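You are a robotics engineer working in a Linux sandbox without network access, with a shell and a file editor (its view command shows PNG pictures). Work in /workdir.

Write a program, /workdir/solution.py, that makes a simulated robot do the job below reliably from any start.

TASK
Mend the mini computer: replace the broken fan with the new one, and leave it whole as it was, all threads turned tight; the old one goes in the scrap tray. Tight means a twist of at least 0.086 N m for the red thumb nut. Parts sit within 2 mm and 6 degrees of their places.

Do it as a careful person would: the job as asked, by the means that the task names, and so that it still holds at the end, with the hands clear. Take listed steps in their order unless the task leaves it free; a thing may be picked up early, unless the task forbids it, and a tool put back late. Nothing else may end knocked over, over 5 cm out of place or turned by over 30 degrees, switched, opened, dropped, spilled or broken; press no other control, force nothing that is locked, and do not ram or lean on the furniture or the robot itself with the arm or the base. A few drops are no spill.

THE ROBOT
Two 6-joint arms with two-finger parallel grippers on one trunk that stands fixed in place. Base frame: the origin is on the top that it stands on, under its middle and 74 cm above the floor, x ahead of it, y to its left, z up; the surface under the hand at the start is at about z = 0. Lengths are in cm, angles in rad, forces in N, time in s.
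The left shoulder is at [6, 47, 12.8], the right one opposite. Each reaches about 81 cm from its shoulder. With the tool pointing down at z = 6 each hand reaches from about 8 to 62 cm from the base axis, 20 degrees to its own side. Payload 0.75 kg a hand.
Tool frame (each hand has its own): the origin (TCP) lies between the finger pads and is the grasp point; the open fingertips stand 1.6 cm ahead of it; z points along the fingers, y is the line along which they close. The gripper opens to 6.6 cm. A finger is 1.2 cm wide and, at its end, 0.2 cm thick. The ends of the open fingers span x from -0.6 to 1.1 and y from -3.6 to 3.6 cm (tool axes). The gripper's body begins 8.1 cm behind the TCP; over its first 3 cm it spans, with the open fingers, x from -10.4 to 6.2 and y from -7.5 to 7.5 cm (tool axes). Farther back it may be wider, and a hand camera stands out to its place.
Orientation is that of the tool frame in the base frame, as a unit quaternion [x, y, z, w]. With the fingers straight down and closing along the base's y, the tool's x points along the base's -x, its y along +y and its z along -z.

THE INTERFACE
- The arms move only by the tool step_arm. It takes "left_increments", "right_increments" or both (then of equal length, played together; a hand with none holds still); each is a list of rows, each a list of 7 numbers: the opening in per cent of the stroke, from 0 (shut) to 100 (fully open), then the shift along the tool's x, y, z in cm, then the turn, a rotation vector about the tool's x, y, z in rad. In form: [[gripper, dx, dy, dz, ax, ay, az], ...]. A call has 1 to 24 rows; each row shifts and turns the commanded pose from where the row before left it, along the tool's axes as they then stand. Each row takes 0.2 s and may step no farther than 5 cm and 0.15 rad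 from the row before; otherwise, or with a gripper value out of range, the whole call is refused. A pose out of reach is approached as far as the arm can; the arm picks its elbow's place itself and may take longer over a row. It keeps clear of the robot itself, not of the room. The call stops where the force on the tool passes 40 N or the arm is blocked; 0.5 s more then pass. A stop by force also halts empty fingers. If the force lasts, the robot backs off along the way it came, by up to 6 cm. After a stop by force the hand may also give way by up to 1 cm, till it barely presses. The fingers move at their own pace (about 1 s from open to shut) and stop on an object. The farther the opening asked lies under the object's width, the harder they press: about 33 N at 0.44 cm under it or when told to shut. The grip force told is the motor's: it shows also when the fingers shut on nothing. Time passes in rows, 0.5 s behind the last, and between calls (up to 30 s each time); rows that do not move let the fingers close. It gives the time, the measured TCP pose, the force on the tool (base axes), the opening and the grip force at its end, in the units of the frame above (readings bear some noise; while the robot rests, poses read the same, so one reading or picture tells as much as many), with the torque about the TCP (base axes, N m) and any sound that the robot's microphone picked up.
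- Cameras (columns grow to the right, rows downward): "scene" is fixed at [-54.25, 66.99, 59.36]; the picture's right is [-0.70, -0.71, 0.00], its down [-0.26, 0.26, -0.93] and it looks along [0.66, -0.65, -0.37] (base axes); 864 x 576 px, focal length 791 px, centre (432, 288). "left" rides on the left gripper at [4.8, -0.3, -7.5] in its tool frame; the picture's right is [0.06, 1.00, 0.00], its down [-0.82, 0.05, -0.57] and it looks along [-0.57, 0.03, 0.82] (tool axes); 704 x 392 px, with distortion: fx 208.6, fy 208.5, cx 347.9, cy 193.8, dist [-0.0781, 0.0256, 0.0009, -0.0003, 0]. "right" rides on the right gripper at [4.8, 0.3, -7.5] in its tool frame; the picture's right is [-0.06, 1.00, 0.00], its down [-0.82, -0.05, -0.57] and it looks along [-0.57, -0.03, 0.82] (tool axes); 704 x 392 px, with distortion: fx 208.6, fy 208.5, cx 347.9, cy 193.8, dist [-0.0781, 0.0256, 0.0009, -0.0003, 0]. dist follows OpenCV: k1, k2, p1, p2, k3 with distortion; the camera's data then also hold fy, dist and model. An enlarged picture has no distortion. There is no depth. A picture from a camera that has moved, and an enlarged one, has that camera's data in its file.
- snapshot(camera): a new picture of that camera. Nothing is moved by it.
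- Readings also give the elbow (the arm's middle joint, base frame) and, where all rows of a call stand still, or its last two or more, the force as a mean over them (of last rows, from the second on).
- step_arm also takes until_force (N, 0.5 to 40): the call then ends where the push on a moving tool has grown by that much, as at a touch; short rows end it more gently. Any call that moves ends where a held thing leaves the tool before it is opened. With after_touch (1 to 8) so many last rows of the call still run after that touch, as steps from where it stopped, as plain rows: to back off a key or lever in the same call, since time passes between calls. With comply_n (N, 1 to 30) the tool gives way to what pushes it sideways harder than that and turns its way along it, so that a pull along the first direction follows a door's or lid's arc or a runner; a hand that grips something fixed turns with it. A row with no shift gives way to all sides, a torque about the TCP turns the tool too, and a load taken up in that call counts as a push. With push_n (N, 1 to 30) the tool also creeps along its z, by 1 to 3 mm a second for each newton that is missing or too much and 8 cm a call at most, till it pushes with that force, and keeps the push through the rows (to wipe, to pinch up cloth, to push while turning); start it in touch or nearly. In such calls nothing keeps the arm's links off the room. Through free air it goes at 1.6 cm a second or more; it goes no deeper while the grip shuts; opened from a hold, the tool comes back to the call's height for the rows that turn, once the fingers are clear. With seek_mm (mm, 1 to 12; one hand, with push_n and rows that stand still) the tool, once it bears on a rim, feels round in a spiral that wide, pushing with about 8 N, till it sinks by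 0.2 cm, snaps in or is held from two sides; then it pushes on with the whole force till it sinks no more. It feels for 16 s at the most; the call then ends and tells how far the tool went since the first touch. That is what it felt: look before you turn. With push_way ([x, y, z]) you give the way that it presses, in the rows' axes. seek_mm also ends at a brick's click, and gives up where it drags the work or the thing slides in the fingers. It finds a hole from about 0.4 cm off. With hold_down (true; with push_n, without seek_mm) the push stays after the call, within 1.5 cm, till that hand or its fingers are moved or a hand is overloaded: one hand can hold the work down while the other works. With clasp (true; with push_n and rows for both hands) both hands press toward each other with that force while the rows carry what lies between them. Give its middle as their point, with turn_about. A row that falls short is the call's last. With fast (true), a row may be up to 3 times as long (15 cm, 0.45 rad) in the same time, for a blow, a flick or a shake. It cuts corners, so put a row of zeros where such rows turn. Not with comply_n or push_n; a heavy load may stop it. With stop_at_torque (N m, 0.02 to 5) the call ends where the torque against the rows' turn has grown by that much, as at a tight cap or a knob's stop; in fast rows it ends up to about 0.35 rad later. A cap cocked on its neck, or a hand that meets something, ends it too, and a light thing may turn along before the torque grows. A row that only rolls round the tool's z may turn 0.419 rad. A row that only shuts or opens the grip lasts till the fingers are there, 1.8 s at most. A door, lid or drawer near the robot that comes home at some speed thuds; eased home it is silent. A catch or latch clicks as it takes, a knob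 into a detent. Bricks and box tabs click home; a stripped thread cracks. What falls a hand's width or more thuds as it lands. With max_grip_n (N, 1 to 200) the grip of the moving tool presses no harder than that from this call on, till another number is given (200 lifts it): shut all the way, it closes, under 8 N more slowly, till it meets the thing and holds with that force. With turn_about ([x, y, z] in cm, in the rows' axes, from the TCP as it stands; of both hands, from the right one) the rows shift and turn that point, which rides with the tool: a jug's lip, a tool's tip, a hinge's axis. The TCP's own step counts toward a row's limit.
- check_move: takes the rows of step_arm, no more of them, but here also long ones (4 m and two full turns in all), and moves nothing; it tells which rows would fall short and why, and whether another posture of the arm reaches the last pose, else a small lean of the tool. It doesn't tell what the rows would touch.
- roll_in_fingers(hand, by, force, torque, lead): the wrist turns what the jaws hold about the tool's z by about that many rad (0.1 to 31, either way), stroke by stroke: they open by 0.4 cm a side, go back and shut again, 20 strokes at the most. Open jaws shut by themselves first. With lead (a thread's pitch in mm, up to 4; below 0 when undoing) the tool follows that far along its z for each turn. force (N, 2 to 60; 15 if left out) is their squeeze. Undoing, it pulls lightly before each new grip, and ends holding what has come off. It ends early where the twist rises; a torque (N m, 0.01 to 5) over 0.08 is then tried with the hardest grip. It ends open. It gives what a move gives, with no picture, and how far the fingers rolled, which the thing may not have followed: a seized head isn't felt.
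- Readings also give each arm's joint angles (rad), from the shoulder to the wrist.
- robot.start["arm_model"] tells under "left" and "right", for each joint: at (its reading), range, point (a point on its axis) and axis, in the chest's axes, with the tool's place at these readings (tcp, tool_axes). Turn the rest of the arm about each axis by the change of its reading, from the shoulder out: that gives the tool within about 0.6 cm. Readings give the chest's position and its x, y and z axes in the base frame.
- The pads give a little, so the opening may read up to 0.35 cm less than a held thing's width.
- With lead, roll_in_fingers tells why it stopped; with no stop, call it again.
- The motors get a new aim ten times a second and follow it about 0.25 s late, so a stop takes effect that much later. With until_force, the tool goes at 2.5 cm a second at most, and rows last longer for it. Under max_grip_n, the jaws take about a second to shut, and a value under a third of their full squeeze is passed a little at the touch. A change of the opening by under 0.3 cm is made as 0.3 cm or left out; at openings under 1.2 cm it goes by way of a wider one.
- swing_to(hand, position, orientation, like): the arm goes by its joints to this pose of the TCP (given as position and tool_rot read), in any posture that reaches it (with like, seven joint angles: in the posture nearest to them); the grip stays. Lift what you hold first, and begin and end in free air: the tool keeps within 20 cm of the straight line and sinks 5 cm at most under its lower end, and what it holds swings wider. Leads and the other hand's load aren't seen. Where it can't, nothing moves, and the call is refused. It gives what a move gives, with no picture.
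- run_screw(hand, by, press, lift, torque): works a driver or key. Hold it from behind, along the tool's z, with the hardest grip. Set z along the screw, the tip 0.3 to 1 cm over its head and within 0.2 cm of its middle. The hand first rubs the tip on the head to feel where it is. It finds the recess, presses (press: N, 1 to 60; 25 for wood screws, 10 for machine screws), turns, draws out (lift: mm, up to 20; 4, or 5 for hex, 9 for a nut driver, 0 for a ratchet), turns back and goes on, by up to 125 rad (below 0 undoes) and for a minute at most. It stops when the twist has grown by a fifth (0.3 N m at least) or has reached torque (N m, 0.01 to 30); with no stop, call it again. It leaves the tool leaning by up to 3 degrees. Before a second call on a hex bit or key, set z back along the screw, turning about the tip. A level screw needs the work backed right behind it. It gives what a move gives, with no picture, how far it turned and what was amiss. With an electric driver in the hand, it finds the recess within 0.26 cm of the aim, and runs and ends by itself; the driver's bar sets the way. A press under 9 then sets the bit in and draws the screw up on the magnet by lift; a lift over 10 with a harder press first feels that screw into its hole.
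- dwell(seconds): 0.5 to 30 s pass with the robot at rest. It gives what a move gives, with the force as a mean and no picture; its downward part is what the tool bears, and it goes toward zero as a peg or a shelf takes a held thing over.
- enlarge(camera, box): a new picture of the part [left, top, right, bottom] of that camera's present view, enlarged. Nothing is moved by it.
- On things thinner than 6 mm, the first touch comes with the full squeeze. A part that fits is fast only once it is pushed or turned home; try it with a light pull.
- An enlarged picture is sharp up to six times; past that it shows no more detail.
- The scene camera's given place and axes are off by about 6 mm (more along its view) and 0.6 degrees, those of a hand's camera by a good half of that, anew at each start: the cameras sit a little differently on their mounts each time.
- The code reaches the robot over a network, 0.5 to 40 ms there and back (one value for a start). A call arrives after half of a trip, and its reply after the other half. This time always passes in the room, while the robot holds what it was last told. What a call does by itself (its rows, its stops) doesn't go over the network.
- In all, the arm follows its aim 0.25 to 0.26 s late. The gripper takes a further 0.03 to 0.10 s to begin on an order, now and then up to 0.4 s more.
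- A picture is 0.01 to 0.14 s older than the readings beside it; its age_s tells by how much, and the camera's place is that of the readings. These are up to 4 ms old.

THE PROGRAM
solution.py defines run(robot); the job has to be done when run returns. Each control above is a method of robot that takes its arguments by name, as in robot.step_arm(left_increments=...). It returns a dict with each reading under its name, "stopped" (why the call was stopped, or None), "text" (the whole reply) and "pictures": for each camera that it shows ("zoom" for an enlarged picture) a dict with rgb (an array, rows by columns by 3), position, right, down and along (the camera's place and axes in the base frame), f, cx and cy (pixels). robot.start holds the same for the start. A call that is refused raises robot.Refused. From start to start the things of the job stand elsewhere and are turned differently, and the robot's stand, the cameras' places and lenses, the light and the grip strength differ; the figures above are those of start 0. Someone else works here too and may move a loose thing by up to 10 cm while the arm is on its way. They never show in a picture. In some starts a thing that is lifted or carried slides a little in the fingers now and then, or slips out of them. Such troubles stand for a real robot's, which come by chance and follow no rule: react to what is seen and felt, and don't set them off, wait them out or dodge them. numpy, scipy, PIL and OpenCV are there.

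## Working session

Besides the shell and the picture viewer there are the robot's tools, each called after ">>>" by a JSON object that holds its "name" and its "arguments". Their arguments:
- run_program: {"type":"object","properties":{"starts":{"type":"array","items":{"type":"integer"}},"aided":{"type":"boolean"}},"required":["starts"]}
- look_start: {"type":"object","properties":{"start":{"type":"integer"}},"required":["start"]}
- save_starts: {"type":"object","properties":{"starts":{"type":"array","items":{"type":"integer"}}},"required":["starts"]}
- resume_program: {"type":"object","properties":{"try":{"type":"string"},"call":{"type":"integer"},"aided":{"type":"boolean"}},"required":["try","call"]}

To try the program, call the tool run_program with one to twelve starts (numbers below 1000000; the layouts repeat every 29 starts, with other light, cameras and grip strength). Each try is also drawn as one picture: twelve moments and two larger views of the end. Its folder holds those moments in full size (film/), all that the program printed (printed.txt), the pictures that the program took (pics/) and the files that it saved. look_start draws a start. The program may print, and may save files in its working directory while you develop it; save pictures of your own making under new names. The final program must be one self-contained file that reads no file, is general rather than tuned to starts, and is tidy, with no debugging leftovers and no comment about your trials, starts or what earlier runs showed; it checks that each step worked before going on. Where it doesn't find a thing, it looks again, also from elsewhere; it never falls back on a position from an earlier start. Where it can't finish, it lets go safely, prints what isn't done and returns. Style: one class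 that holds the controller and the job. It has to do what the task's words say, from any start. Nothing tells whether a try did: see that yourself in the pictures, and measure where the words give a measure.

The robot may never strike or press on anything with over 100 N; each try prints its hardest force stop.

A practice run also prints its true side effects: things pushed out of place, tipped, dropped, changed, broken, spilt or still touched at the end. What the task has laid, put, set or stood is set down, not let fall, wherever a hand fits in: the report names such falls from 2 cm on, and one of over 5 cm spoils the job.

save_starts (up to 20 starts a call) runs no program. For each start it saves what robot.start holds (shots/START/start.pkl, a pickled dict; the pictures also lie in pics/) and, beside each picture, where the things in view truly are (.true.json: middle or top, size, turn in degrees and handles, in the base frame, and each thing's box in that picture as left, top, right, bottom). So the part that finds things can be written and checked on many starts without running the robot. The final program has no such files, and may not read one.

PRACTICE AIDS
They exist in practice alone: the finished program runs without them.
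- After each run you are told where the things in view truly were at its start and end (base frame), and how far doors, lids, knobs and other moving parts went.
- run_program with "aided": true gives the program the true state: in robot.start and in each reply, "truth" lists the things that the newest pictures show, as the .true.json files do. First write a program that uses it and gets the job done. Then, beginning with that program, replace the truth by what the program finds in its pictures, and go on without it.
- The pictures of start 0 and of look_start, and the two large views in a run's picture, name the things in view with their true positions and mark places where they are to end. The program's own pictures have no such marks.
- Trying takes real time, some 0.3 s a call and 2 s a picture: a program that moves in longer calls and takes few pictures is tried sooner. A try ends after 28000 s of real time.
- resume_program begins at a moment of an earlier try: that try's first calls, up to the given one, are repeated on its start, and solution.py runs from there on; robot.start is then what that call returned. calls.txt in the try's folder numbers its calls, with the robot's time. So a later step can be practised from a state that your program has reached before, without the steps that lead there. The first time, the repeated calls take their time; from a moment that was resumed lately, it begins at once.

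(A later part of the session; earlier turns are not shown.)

>>> {"name": "run_program", "arguments": {"starts": [0,2,5,22,26,25]}}

```text
start 0: the program ran to its end; ended at 130 s after 69 calls; force stops 0; side effects: none; picture: runs/031_start0/film.png
truly, at the start (base frame, cm): mini computer middle [19.9, 2.5, 4.4], turned -38.0 degrees; new fan middle [36.7, -12.6, 0.8], turned 45.0 degrees; dust filter middle [19.9, 2.5, 7.0], turned -38.0 degrees; finger guard middle [19.9, 2.5, 7.5], turned -38.0 degrees; red thumb nut middle [17.0, 2.1, 8.3], turned -38.0 degrees; red thumb nut middle [22.7, 2.8, 8.3], turned -38.0 degrees; broken fan middle [19.9, 2.5, 5.9], turned -38.0 degrees; scrap tray top [31.2, -25.9, 0.4], turned -108.0 degrees; leaflet middle [54.7, -2.5, 13.3], turned -82.0 degrees; scrap tray middle [31.2, -25.9, 1.4], turned -108.0 degrees
truly, at the end (base frame, cm): mini computer middle [19.9, 2.5, 4.4], turned -38.0 degrees; new fan middle [36.7, -12.6, 0.8], turned 45.0 degrees; dust filter middle [19.9, 2.5, 7.0], turned -38.0 degrees; finger guard middle [19.9, 2.5, 7.5], turned -38.0 degrees; red thumb nut middle [17.0, 2.1, 8.3], turned -38.0 degrees; red thumb nut middle [22.7, 2.8, 8.3], turned -38.0 degrees; broken fan middle [19.9, 2.5, 5.9], turned -38.0 degrees; scrap tray top [31.2, -25.9, 0.4], turned -108.0 degrees; scrap tray middle [31.2, -25.9, 1.4], turned -108.0 degrees
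===== 0 find the things
CK 0 call 0 t 0.0 real 0
  scan scene 1 pc [16.46  4.84  0.  ] 0.85
mount right [ 4.9   0.35 -8.04] [ 0.06  0.23 -0.29] 1.0
  tracking 0.2268041237113402
Trouble: the computer is not where it was
FAIL at call 9 see_computer:870 < gauge:741 < survey:1281 < attempt:1361
CK f1 call 9 t 13.2 real 11
  scan left 5 pc [19.1   2.64  0.  ] 0.98
mount right [ 4.9   0.35 -8.04] [ 0.06  0.22 -0.29] 1.0
  tracking 0.3494809688581315
 pc 7 0.94 [20.097  1.2    8.212] [-38.24    2.106]
  offsets [ 0.43 -0.44  1.57 -1.09 -2.89 -0.19] 0.04
 pc 8 0.97 [20.468  1.971  7.769] [-38.034   0.063]
  offsets [ 0.43 -0.36  1.39 -1.1  -2.77 -1.39] 0.14
 pc 9 0.97 [20.43   1.933  7.889] [-39.082   0.21 ]
  offsets [ 0.46  0.4   0.11 -1.05 -2.35  0.51] 0.28
 pc 10 0.98 [20.527  2.279  7.804] [-37.41    0.158]
  offsets [ 0.46  0.27  0.35 -1.08 -2.46  0.23] 0.27
 pc 11 0.96 [20.507  2.321  7.783] [-37.582   0.482]
  offsets [ 0.47  0.1   0.64 -1.11 -2.62  0.17] 0.35
 pc 12 0.91 [20.446  2.294  7.78 ] [-37.577   0.361]
  offsets [ 0.46  0.03  0.76 -1.08 -2.72  0.12] 0.44
 pc 13 0.95 [20.487  2.185  7.651] [-37.71    0.312]
  offsets [ 0.48  0.27  0.32 -1.09 -2.58  0.09] 0.47
mount left [ 4.9  -0.16 -7.46] [ 0.04 -0.12 -0.12] 1.0
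  tracking 0.4125874125874126
 pc 15 0.97 [19.508  2.75   7.81 ] [-36.966   1.534]
  offsets [ 0.6  -0.18  0.27 -1.48 -0.48  0.03] 0.01
 pc 16 0.95 [19.851  2.752  7.827] [-37.518   0.068]
  offsets [ 0.62  0.03 -0.03 -1.51 -0.39 -0.62] 0.1
 pc 17 0.97 [19.902  2.661  7.792] [-38.278   0.188]
  offsets [ 0.64 -0.09  0.16 -1.56 -0.48 -0.54] 0.16
 pc 18 0.98 [19.895  2.692  7.808] [-38.103   0.299]
  offsets [ 0.61  0.01 -0.   -1.5  -0.44 -0.49] 0.19
 pc 19 0.94 [19.89   2.657  7.776] [-38.124   0.369]
  offsets [ 0.59  0.1  -0.16 -1.44 -0.38 -0.55] 0.25
 pc 20 0.98 [19.912  2.581  7.813] [-38.103   0.359]
  offsets [ 0.61  0.04 -0.06 -1.48 -0.46 -0.52] 0.27
  scan scene 22 scrap tray [ 26.712 -22.44    0.   ] 0.89
  scan scene 24 new fan [32.388 -9.636  0.   ] 0.96
===== 1 undo the first nut
CK 1 call 69 t 128.5 real 87
stopped
CK end call 69 t 128.5 real 87

start 2: the program ran to its end; ended at 96 s after 55 calls; force stops 0; side effects: none; picture: runs/031_start2/film.png
truly, at the start (base frame, cm): mini computer middle [24.4, 7.1, 4.4], turned -38.0 degrees; new fan middle [21.4, -11.2, 0.8], turned 104.0 degrees; dust filter middle [24.4, 7.1, 7.0], turned -38.0 degrees; finger guard middle [24.4, 7.1, 7.5], turned -38.0 degrees; red thumb nut middle [21.6, 6.7, 8.3], turned -38.0 degrees; red thumb nut middle [27.2, 7.4, 8.3], turned -38.0 degrees; broken fan middle [24.4, 7.1, 5.9], turned -38.0 degrees; scrap tray top [33.1, -24.4, 0.4], turned -73.0 degrees; leaflet middle [57.1, 2.2, 13.3], turned -83.0 degrees; scrap tray middle [33.1, -24.4, 1.4], turned -73.0 degrees
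truly, at the end (base frame, cm): mini computer middle [24.4, 7.1, 4.4], turned -38.0 degrees; new fan middle [21.4, -11.2, 0.8], turned 104.0 degrees; dust filter middle [24.4, 7.1, 7.0], turned -38.0 degrees; finger guard middle [24.4, 7.1, 7.5], turned -38.0 degrees; red thumb nut middle [21.6, 6.7, 8.3], turned -38.0 degrees; red thumb nut middle [27.2, 7.4, 8.3], turned -38.0 degrees; broken fan middle [24.4, 7.1, 5.9], turned -38.0 degrees; scrap tray top [33.1, -24.4, 0.4], turned -73.0 degrees; scrap tray middle [33.1, -24.4, 1.4], turned -73.0 degrees
===== 0 find the things
CK 0 call 0 t 0.0 real 0
  scan scene 1 pc [23.5  8.8  0. ] 0.73
mount right [ 4.97  0.41 -7.41] [ 0.07  0.28 -0.36] 1.0
  tracking 0.4237588652482269
 pc 3 1.0 [24.048  6.785  7.859] [-36.905   1.883]
  offsets [ 0.63  0.01  0.14 -1.82 -0.21  0.36] 0.01
 pc 4 0.98 [24.393  6.734  7.838] [-36.219   0.175]
  offsets [ 0.73  0.24 -0.24 -2.09 -0.07 -0.98] 0.15
 pc 5 0.96 [24.45   6.795  7.851] [-37.338   0.161]
  offsets [ 0.71  0.21 -0.15 -2.06 -0.19 -0.97] 0.25
 pc 6 0.94 [24.434  6.788  7.825] [-37.442   0.243]
  offsets [ 0.74  0.39 -0.45 -2.15 -0.04 -1.14] 0.27
 pc 7 0.97 [24.499  6.89   7.818] [-37.581   0.425]
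  offsets [ 0.77  0.77 -1.13 -2.21  0.22 -1.2 ] 0.32
 pc 8 0.94 [24.479  6.987  7.795] [-37.618   0.446]
  offsets [ 0.76  0.72 -1.03 -2.19  0.11 -1.2 ] 0.37
 pc 9 0.95 [24.57   7.095  7.85 ] [-37.856   0.347]
  offsets [ 0.78  0.4  -0.44 -2.24 -0.16 -1.42] 0.41
mount left [ 5.31 -0.54 -7.04] [ 0.1  -0.14  0.18] 0.9416666666666667
  tracking 0.4788732394366197
 pc 11 0.89 [24.434  7.283  7.775] [-42.046   0.322]
  offsets [-0.05 -0.14  0.16  0.13 -0.31  0.  ] 0.0
 pc 12 0.96 [24.413  7.229  7.788] [-41.967   0.136]
  offsets [-0.06  0.32 -0.54  0.16 -0.1   0.47] 0.2
 pc 13 0.93 [24.562  7.207  7.764] [-41.589   0.308]
  offsets [-0.04 -0.22  0.24  0.1  -0.23  3.28] 0.28
 pc 14 0.93 [24.411  7.264  7.798] [-38.762   0.424]
  offsets [-0.04 -0.22  0.24  0.09 -0.32  3.37] 0.28
 pc 15 0.94 [24.377  7.194  7.806] [-38.515   0.323]
  offsets [-0.04 -0.28  0.33  0.09 -0.41  3.44] 0.37
 pc 16 0.89 [24.456  7.196  7.829] [-38.584   0.433]
  offsets [-0.01 -0.43  0.56  0.03 -0.47  3.46] 0.42
  scan scene 18 scrap tray [ 30.672 -21.384   0.   ] 0.82
  scan scene 20 new fan [19.98  -8.448  0.   ] 0.92
===== 1 undo the first nut
CK 1 call 55 t 94.8 real 64
stopped
CK end call 55 t 94.8 real 64

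start 5: the program ran to its end; ended at 96 s after 54 calls; force stops 0; side effects: none; picture: runs/031_start5/film.png
truly, at the start (base frame, cm): mini computer middle [17.4, -2.6, 4.4], turned -122.0 degrees; new fan middle [19.2, -26.2, 0.8], turned -8.0 degrees; dust filter middle [17.4, -2.6, 7.0], turned -122.0 degrees; finger guard middle [17.4, -2.6, 7.5], turned -122.0 degrees; red thumb nut middle [16.8, 0.2, 8.3], turned -122.0 degrees; red thumb nut middle [18.1, -5.3, 8.3], turned -122.0 degrees; broken fan middle [17.4, -2.6, 5.9], turned -122.0 degrees; scrap tray top [36.2, -15.3, 0.4], turned 13.0 degrees; scrap tray middle [36.2, -15.3, 1.4], turned 13.0 degrees; leaflet middle [57.3, -17.6, 13.3], turned -87.0 degrees
truly, at the end (base frame, cm): mini computer middle [17.4, -2.6, 4.4], turned -122.0 degrees; new fan middle [19.2, -26.2, 0.8], turned -8.0 degrees; dust filter middle [17.4, -2.6, 7.0], turned -122.0 degrees; finger guard middle [17.4, -2.6, 7.5], turned -122.0 degrees; red thumb nut middle [16.8, 0.2, 8.3], turned -122.0 degrees; red thumb nut middle [18.1, -5.3, 8.3], turned -122.0 degrees; broken fan middle [17.4, -2.6, 5.9], turned -122.0 degrees; scrap tray top [36.2, -15.3, 0.4], turned 13.0 degrees; scrap tray middle [36.2, -15.3, 1.4], turned 13.0 degrees; leaflet middle [57.3, -17.6, 13.3], turned -87.0 degrees
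===== 0 find the things
CK 0 call 0 t 0.0 real 0
  scan scene 1 pc [17.12 -3.08  0.  ] 0.96
mount left [ 4.88 -0.58 -7.63] [ 0.02  0.12 -0.28] 1.0
  tracking 0.36713286713286714
 pc 3 0.91 [16.466 -3.447  7.753] [-123.362    2.105]
  offsets [ 0.49  0.52 -1.01 -1.34  2.1  -0.14] 0.02
 pc 4 0.9 [16.619 -2.804  7.827] [-123.597    0.185]
  offsets [ 0.44 -0.87  1.4  -1.37  1.13  0.53] 0.2
 pc 5 0.92 [16.609 -2.193  7.865] [-123.007    0.143]
  offsets [ 0.45 -0.54  0.87 -1.35  1.36  1.32] 0.35
 pc 6 0.94 [16.615 -2.356  7.817] [-122.226    0.093]
  offsets [ 0.46 -0.34  0.53 -1.34  1.47  1.55] 0.32
 pc 7 0.92 [16.556 -2.428  7.785] [-121.825    0.237]
  offsets [ 0.46 -0.25  0.37 -1.34  1.5   1.56] 0.35
 pc 8 0.96 [16.613 -2.492  7.804] [-121.801    0.564]
  offsets [ 0.48 -0.34  0.53 -1.4   1.47  1.58] 0.4
 pc 9 0.95 [16.693 -2.44   7.783] [-121.61     0.354]
  offsets [ 0.5  -0.38  0.6  -1.48  1.45  1.75] 0.47
mount right [ 4.86  0.32 -7.68] [ 0.12  0.11 -0.3 ] 0.9916666666666667
  tracking 0.28776978417266186
 pc 11 0.96 [16.079 -2.882  7.534] [-125.981    4.323]
  offsets [ 1.78 -0.39  0.15 -4.26 -0.33 -0.07] 0.02
 pc 12 0.97 [17.056 -2.966  7.852] [-124.46     0.094]
  offsets [ 1.79 -0.5   0.37 -4.29 -0.5   1.13] 0.38
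 pc 13 0.93 [16.898 -3.1    7.735] [-123.139    0.333]
  offsets [ 1.82 -1.29  1.53 -4.34 -1.03  3.01] 0.39
 pc 14 0.97 [17.002 -3.254  7.843] [-121.126    0.546]
  offsets [ 1.83 -1.28  1.55 -4.36 -0.96  3.35] 0.53
 pc 15 0.97 [16.988 -3.328  7.864] [-120.939    0.544]
  offsets [ 1.84 -1.34  1.67 -4.38 -0.92  3.36] 0.56
 pc 16 0.95 [16.908 -3.392  7.815] [-120.837    0.596]
  offsets [ 1.86 -1.29  1.61 -4.42 -0.93  3.29] 0.58
  scan scene 18 scrap tray [ 35.688 -15.84    0.   ] 0.94
  scan scene 20 new fan [ 18.924 -26.664   0.   ] 0.94
===== 1 undo the first nut
CK 1 call 54 t 94.5 real 68
stopped
CK end call 54 t 94.5 real 68

start 22: the program ran to its end; ended at 120 s after 67 calls; force stops 0; side effects: none; picture: runs/031_start22/film.png
truly, at the start (base frame, cm): mini computer middle [16.2, 8.6, 4.4], turned -122.0 degrees; new fan middle [14.0, -13.8, 0.8], turned -22.0 degrees; dust filter middle [16.2, 8.6, 7.0], turned -122.0 degrees; finger guard middle [16.2, 8.6, 7.5], turned -122.0 degrees; red thumb nut middle [15.6, 11.3, 8.3], turned -122.0 degrees; red thumb nut middle [16.9, 5.8, 8.3], turned -122.0 degrees; broken fan middle [16.2, 8.6, 5.9], turned -122.0 degrees; scrap tray top [22.2, -30.0, 0.4], turned -96.0 degrees; leaflet middle [43.7, 0.3, 13.3], turned -81.0 degrees; scrap tray middle [22.2, -30.0, 1.4], turned -96.0 degrees
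truly, at the end (base frame, cm): mini computer middle [16.2, 8.6, 4.4], turned -122.0 degrees; new fan middle [14.0, -13.8, 0.8], turned -22.0 degrees; dust filter middle [16.2, 8.6, 7.0], turned -122.0 degrees; finger guard middle [16.2, 8.6, 7.5], turned -122.0 degrees; red thumb nut middle [15.6, 11.3, 8.3], turned -122.0 degrees; red thumb nut middle [16.9, 5.8, 8.3], turned -122.0 degrees; broken fan middle [16.2, 8.6, 5.9], turned -122.0 degrees; scrap tray top [22.2, -30.0, 0.4], turned -96.0 degrees; scrap tray middle [22.2, -30.0, 1.4], turned -96.0 degrees; leaflet middle [43.7, 0.3, 13.3], turned -81.0 degrees
===== 0 find the things
CK 0 call 0 t 0.0 real 0
  scan scene 1 pc [17.78  7.48  0.  ] 0.8
mount right [ 4.57  0.39 -6.92] [ 0.06  0.19 -0.11] 0.9916666666666667
  tracking 0.3971119133574007
 pc 3 0.97 [16.505  9.024  7.821] [-124.284    1.446]
  offsets [-0.48  0.12 -0.21  1.38  0.59 -0.16] 0.01
 pc 4 0.96 [16.107  8.814  7.74 ] [-124.525    0.256]
  offsets [-0.53  0.19 -0.4   1.54  0.82  2.31] 0.22
 pc 5 0.89 [16.068  8.752  7.814] [-122.144    0.19 ]
  offsets [-0.53  0.18 -0.37  1.53  0.84  2.62] 0.2
 pc 6 0.91 [16.085  8.717  7.794] [-121.787    0.194]
  offsets [-0.51  0.05 -0.14  1.48  0.76  2.44] 0.21
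 pc 7 0.94 [16.112  8.708  7.82 ] [-121.845    0.134]
  offsets [-0.5   0.03 -0.08  1.45  0.7   2.44] 0.25
 pc 8 0.92 [16.055  8.738  7.791] [-121.898    0.089]
  offsets [-0.51 -0.08  0.11  1.47  0.59  2.42] 0.27
 pc 9 0.93 [16.073  8.597  7.762] [-121.984    0.172]
  offsets [-0.51  0.15 -0.32  1.46  0.81  2.43] 0.26
mount left [ 4.59 -0.06 -7.01] [ 0.06 -0.18  0.12] 0.9833333333333333
  tracking 0.5271453590192644
 pc 11 0.99 [15.696  8.898  7.651] [-122.514    1.878]
  offsets [ 0.85 -0.32  0.15 -1.8  -0.36  0.01] 0.01
 pc 12 0.95 [16.164  8.855  7.823] [-123.42     0.111]
  offsets [ 0.87 -0.28  0.12 -1.83 -0.29  1.48] 0.22
 pc 13 0.9 [16.111  8.821  7.874] [-122.075    0.227]
  offsets [ 0.89  0.26 -0.57 -1.88 -0.1   0.98] 0.3
 pc 14 0.88 [16.218  8.605  7.777] [-122.415    0.255]
  offsets [ 0.87  0.23 -0.54 -1.84 -0.14  1.06] 0.3
 pc 15 0.9 [16.203  8.597  7.784] [-122.399    0.316]
  offsets [ 0.85  0.17 -0.46 -1.79 -0.2   1.02] 0.3
 pc 16 0.92 [16.275  8.566  7.802] [-122.43     0.123]
  offsets [ 0.86  0.04 -0.29 -1.82 -0.25  1.  ] 0.37
  scan scene 18 scrap tray [ 25.128 -33.      0.   ] 0.81
  scan scene 20 new fan [49.284  4.752  0.   ] 0.0
  scan scene 21 new fan [33.312 -9.9    0.   ] 0.46
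  scan scene 22 new fan [ 37.008 -10.428   0.   ] 0.45
  scan left 24 new fan [45.852  9.768  0.   ] 0.0
  scan left 25 new fan [37.668  9.9    0.   ] 0.0
  scan right 27 new fan [ 14.04  -13.596   0.   ] 0.95
===== 1 undo the first nut
CK 1 call 67 t 119.1 real 82
stopped
CK end call 67 t 119.1 real 82

start 26: the program ran to its end; ended at 105 s after 55 calls; force stops 0; side effects: none; picture: runs/031_start26/film.png
truly, at the start (base frame, cm): mini computer middle [14.2, 15.6, 4.4], turned -79.0 degrees; new fan middle [13.2, -8.2, 0.8], turned -170.0 degrees; dust filter middle [14.2, 15.6, 7.0], turned -79.0 degrees; finger guard middle [14.2, 15.6, 7.5], turned -79.0 degrees; red thumb nut middle [11.9, 17.2, 8.3], turned -79.0 degrees; red thumb nut middle [16.6, 14.1, 8.3], turned -79.0 degrees; broken fan middle [14.2, 15.6, 5.9], turned -79.0 degrees; scrap tray middle [20.7, -27.8, 1.4], turned -61.0 degrees; leaflet middle [39.2, 8.7, 13.3], turned -74.0 degrees
truly, at the end (base frame, cm): mini computer middle [14.2, 15.6, 4.4], turned -79.0 degrees; new fan middle [13.2, -8.2, 0.8], turned -170.0 degrees; dust filter middle [14.2, 15.6, 7.0], turned -79.0 degrees; finger guard middle [14.2, 15.6, 7.5], turned -79.0 degrees; red thumb nut middle [11.9, 17.2, 8.3], turned -79.0 degrees; red thumb nut middle [16.6, 14.1, 8.3], turned -79.0 degrees; broken fan middle [14.2, 15.6, 5.9], turned -79.0 degrees; scrap tray top [20.7, -27.8, 0.4], turned -61.0 degrees; scrap tray middle [20.7, -27.8, 1.4], turned -61.0 degrees; leaflet middle [39.2, 8.7, 13.3], turned -74.0 degrees
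===== 0 find the things
CK 0 call 0 t 0.0 real 0
  scan scene 1 pc [13.82 15.4   0.  ] 0.98
mount right [ 4.86  0.33 -7.62] [ 0.04  0.21 -0.19] 0.9916666666666667
  tracking 0.41495327102803736
 pc 3 0.95 [13.667 15.421  7.687] [-80.913   2.862]
  offsets [ 0.89 -0.08 -0.05 -2.71  0.06  0.73] 0.01
 pc 4 0.96 [14.159 15.365  7.809] [-79.76    0.056]
  offsets [ 0.92 -0.26  0.29 -2.79 -0.08  0.43] 0.12
 pc 5 0.95 [14.131 15.193  7.787] [-80.173   0.192]
  offsets [ 0.82  0.5  -1.08 -2.51  0.44  1.47] 0.25
 pc 6 0.93 [14.158 15.574  7.861] [-79.056   0.246]
  offsets [ 0.82 -0.05 -0.06 -2.49 -0.04  1.84] 0.34
 pc 7 0.95 [14.168 15.399  7.837] [-78.663   0.266]
  offsets [ 0.84  0.04 -0.21 -2.56 -0.03  1.81] 0.38
 pc 8 0.94 [14.147 15.471  7.787] [-78.787   0.28 ]
  offsets [ 0.83  0.03 -0.18 -2.52 -0.09  1.82] 0.37
 pc 9 0.95 [14.188 15.561  7.819] [-78.98    0.137]
  offsets [ 0.86 -0.31  0.45 -2.62 -0.37  1.57] 0.38
mount left [ 4.82  0.13 -7.73] [ 0.11 -0.13 -0.02] 0.9583333333333334
  tracking 0.45660377358490567
 pc 11 0.96 [14.033 16.064  7.786] [-79.183   1.403]
  offsets [ 0.56 -0.52  0.54 -1.   -1.    0.05] 0.01
 pc 12 0.96 [14.322 15.876  7.84 ] [-79.887   0.174]
  offsets [ 0.55 -0.38  0.42 -1.   -0.93  0.3 ] 0.18
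 pc 13 0.98 [14.344 15.867  7.764] [-79.642   0.142]
  offsets [ 0.55 -0.67  0.73 -0.98 -0.9   0.45] 0.17
 pc 14 0.99 [14.301 15.964  7.809] [-79.469   0.162]
  offsets [ 0.56 -0.54  0.58 -1.   -0.86  0.93] 0.22
 pc 15 0.95 [14.259 15.905  7.839] [-78.896   0.33 ]
  offsets [ 0.56 -0.51  0.58 -1.01 -0.84  0.99] 0.33
 pc 16 0.97 [14.333 15.915  7.834] [-78.963   0.339]
  offsets [ 0.55 -0.54  0.62 -0.99 -0.85  0.95] 0.38
  scan scene 18 scrap tray [ 20.112 -27.984   0.   ] 0.76
  scan scene 20 new fan [12.984 -8.448  0.   ] 0.89
===== 1 undo the first nut
CK 1 call 55 t 103.0 real 71
stopped
CK end call 55 t 103.0 real 71

start 25: the program ran to its end; ended at 103 s after 55 calls; force stops 0; side effects: none; picture: runs/031_start25/film.png
truly, at the start (base frame, cm): mini computer middle [19.0, 13.4, 4.4], turned -85.0 degrees; new fan middle [30.0, -1.8, 0.8], turned -85.0 degrees; dust filter middle [19.0, 13.4, 7.0], turned -85.0 degrees; finger guard middle [19.0, 13.4, 7.5], turned -85.0 degrees; red thumb nut middle [16.8, 15.2, 8.3], turned -85.0 degrees; red thumb nut middle [21.1, 11.5, 8.3], turned -85.0 degrees; broken fan middle [19.0, 13.4, 5.9], turned -85.0 degrees; scrap tray top [13.3, -10.4, 0.4], turned 94.0 degrees
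truly, at the end (base frame, cm): mini computer middle [19.0, 13.4, 4.4], turned -85.0 degrees; new fan middle [30.0, -1.8, 0.8], turned -85.0 degrees; dust filter middle [19.0, 13.4, 7.0], turned -85.0 degrees; finger guard middle [19.0, 13.4, 7.5], turned -85.0 degrees; red thumb nut middle [16.8, 15.2, 8.3], turned -85.0 degrees; red thumb nut middle [21.1, 11.5, 8.3], turned -85.0 degrees; broken fan middle [19.0, 13.4, 5.9], turned -85.0 degrees; scrap tray top [13.3, -10.4, 0.4], turned 94.0 degrees; scrap tray middle [13.3, -10.4, 1.4], turned 94.0 degrees
===== 0 find the things
CK 0 call 0 t 0.0 real 0
  scan scene 1 pc [18.88 13.2   0.  ] 0.98
mount right [ 4.84  0.48 -7.27] [ 0.05  0.19 -0.21] 1.0
  tracking 0.39371534195933455
 pc 3 0.96 [18.643 12.844  7.572] [-85.12    2.701]
  offsets [ 0.83 -0.26  0.22 -2.48 -0.54  0.59] 0.01
 pc 4 0.94 [19.201 12.989  7.873] [-84.122   0.132]
  offsets [ 0.95  0.46 -1.01 -2.85  0.07 -0.9 ] 0.23
 pc 5 0.93 [19.272 13.084  7.771] [-85.529   0.305]
  offsets [ 0.91  0.53 -1.16 -2.72  0.07 -0.56] 0.32
 pc 6 0.91 [19.261 13.165  7.899] [-84.996   0.295]
  offsets [ 0.95  0.58 -1.2  -2.83  0.06 -0.56] 0.39
 pc 7 0.96 [19.332 13.206  7.823] [-84.92    0.332]
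  offsets [ 0.98  0.69 -1.39 -2.94  0.11 -0.6 ] 0.44
 pc 8 0.96 [19.314 13.225  7.781] [-85.064   0.4  ]
  offsets [ 0.97  0.58 -1.18 -2.91 -0.02 -0.59] 0.44
 pc 9 0.95 [19.374 13.351  7.837] [-85.336   0.228]
  offsets [ 1.    0.12 -0.34 -3.02 -0.43 -0.9 ] 0.47
mount left [ 5.35 -0.1  -8.13] [ 0.03 -0.06 -0.22] 1.0
  tracking 0.3176895306859206
 pc 11 0.93 [18.493 13.19   7.726] [-81.24    0.953]
  offsets [ 0.49 -0.05 -0.1  -0.95  0.13  0.01] 0.01
 pc 12 0.98 [18.718 13.333  7.816] [-81.908   0.075]
  offsets [ 0.52  0.11 -0.28 -1.03  0.13 -1.6 ] 0.23
 pc 13 0.86 [18.785 13.123  7.791] [-83.522   0.169]
  offsets [ 0.57 -0.39  0.34 -1.12 -0.03 -3.52] 0.23
 pc 14 0.98 [18.718 13.482  7.768] [-85.516   0.244]
  offsets [ 0.55 -0.14  0.01 -1.08  0.04 -3.22] 0.27
 pc 15 0.94 [18.729 13.35   7.806] [-85.276   0.172]
  offsets [ 0.54 -0.18  0.06 -1.06  0.01 -3.25] 0.26
 pc 16 0.94 [18.764 13.346  7.807] [-85.149   0.117]
  offsets [ 0.55 -0.23  0.13 -1.09 -0.02 -3.25] 0.27
  scan scene 18 scrap tray [ 12.984 -10.296   0.   ] 1.0
  scan scene 20 new fan [29.88  -1.848  0.   ] 0.95
===== 1 undo the first nut
CK 1 call 55 t 101.5 real 70
stopped
CK end call 55 t 101.5 real 70
```

```bash
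cd /workdir; wc -l dev/*.py; ls runs | tail -20
```

```text
    17 dev/a1.py
    22 dev/a2.py
    42 dev/a3.py
    16 dev/a4.py
     8 dev/a5.py
    11 dev/a6.py
    52 dev/a7.py
     8 dev/b1.py
    18 dev/b2.py
    22 dev/b3.py
    26 dev/b4.py
    26 dev/b5.py
    16 dev/b6.py
    10 dev/b7.py
    32 dev/both.py
     9 dev/c1.py
     8 dev/c2.py
    17 dev/c3.py
     8 dev/c4.py
     9 dev/c5.py
   246 dev/ctl.py
    32 dev/e1.py
    32 dev/e2.py
    30 dev/e3.py
    11 dev/e4.py
    18 dev/f1.py
    20 dev/f2.py
   389 dev/geo.py
    44 dev/harness.py
   452 dev/job.py
    32 dev/kin.py
    16 dev/mk.py
     8 dev/mont.py
    51 dev/off.py
    22 dev/p1.py
    23 dev/p2.py
   251 dev/see.py
     4 dev/sub.py
    55 dev/things.py
     7 dev/v.py
    59 dev/vis0.py
    93 dev/x.py
    42 dev/x1.py
    42 dev/x10.py
    30 dev/x11.py
    58 dev/x12.py
    58 dev/x13.py
    61 dev/x14.py
    31 dev/x2.py
    24 dev/x3.py
    17 dev/x4.py
    51 dev/x5.py
    40 dev/x6.py
    23 dev/x7.py
    43 dev/x8.py
    73 dev/x9.py
    20 dev/y1.py
  2885 total
018_start13
019_start13
020_start1
020_start9
021_start1
022_start1
023_start1
024_start1
025_start1
026_start1
027_start1
028_start1
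029_start13
030_start13
031_start0
031_start2
031_start22
031_start25
031_start26
031_start5
```

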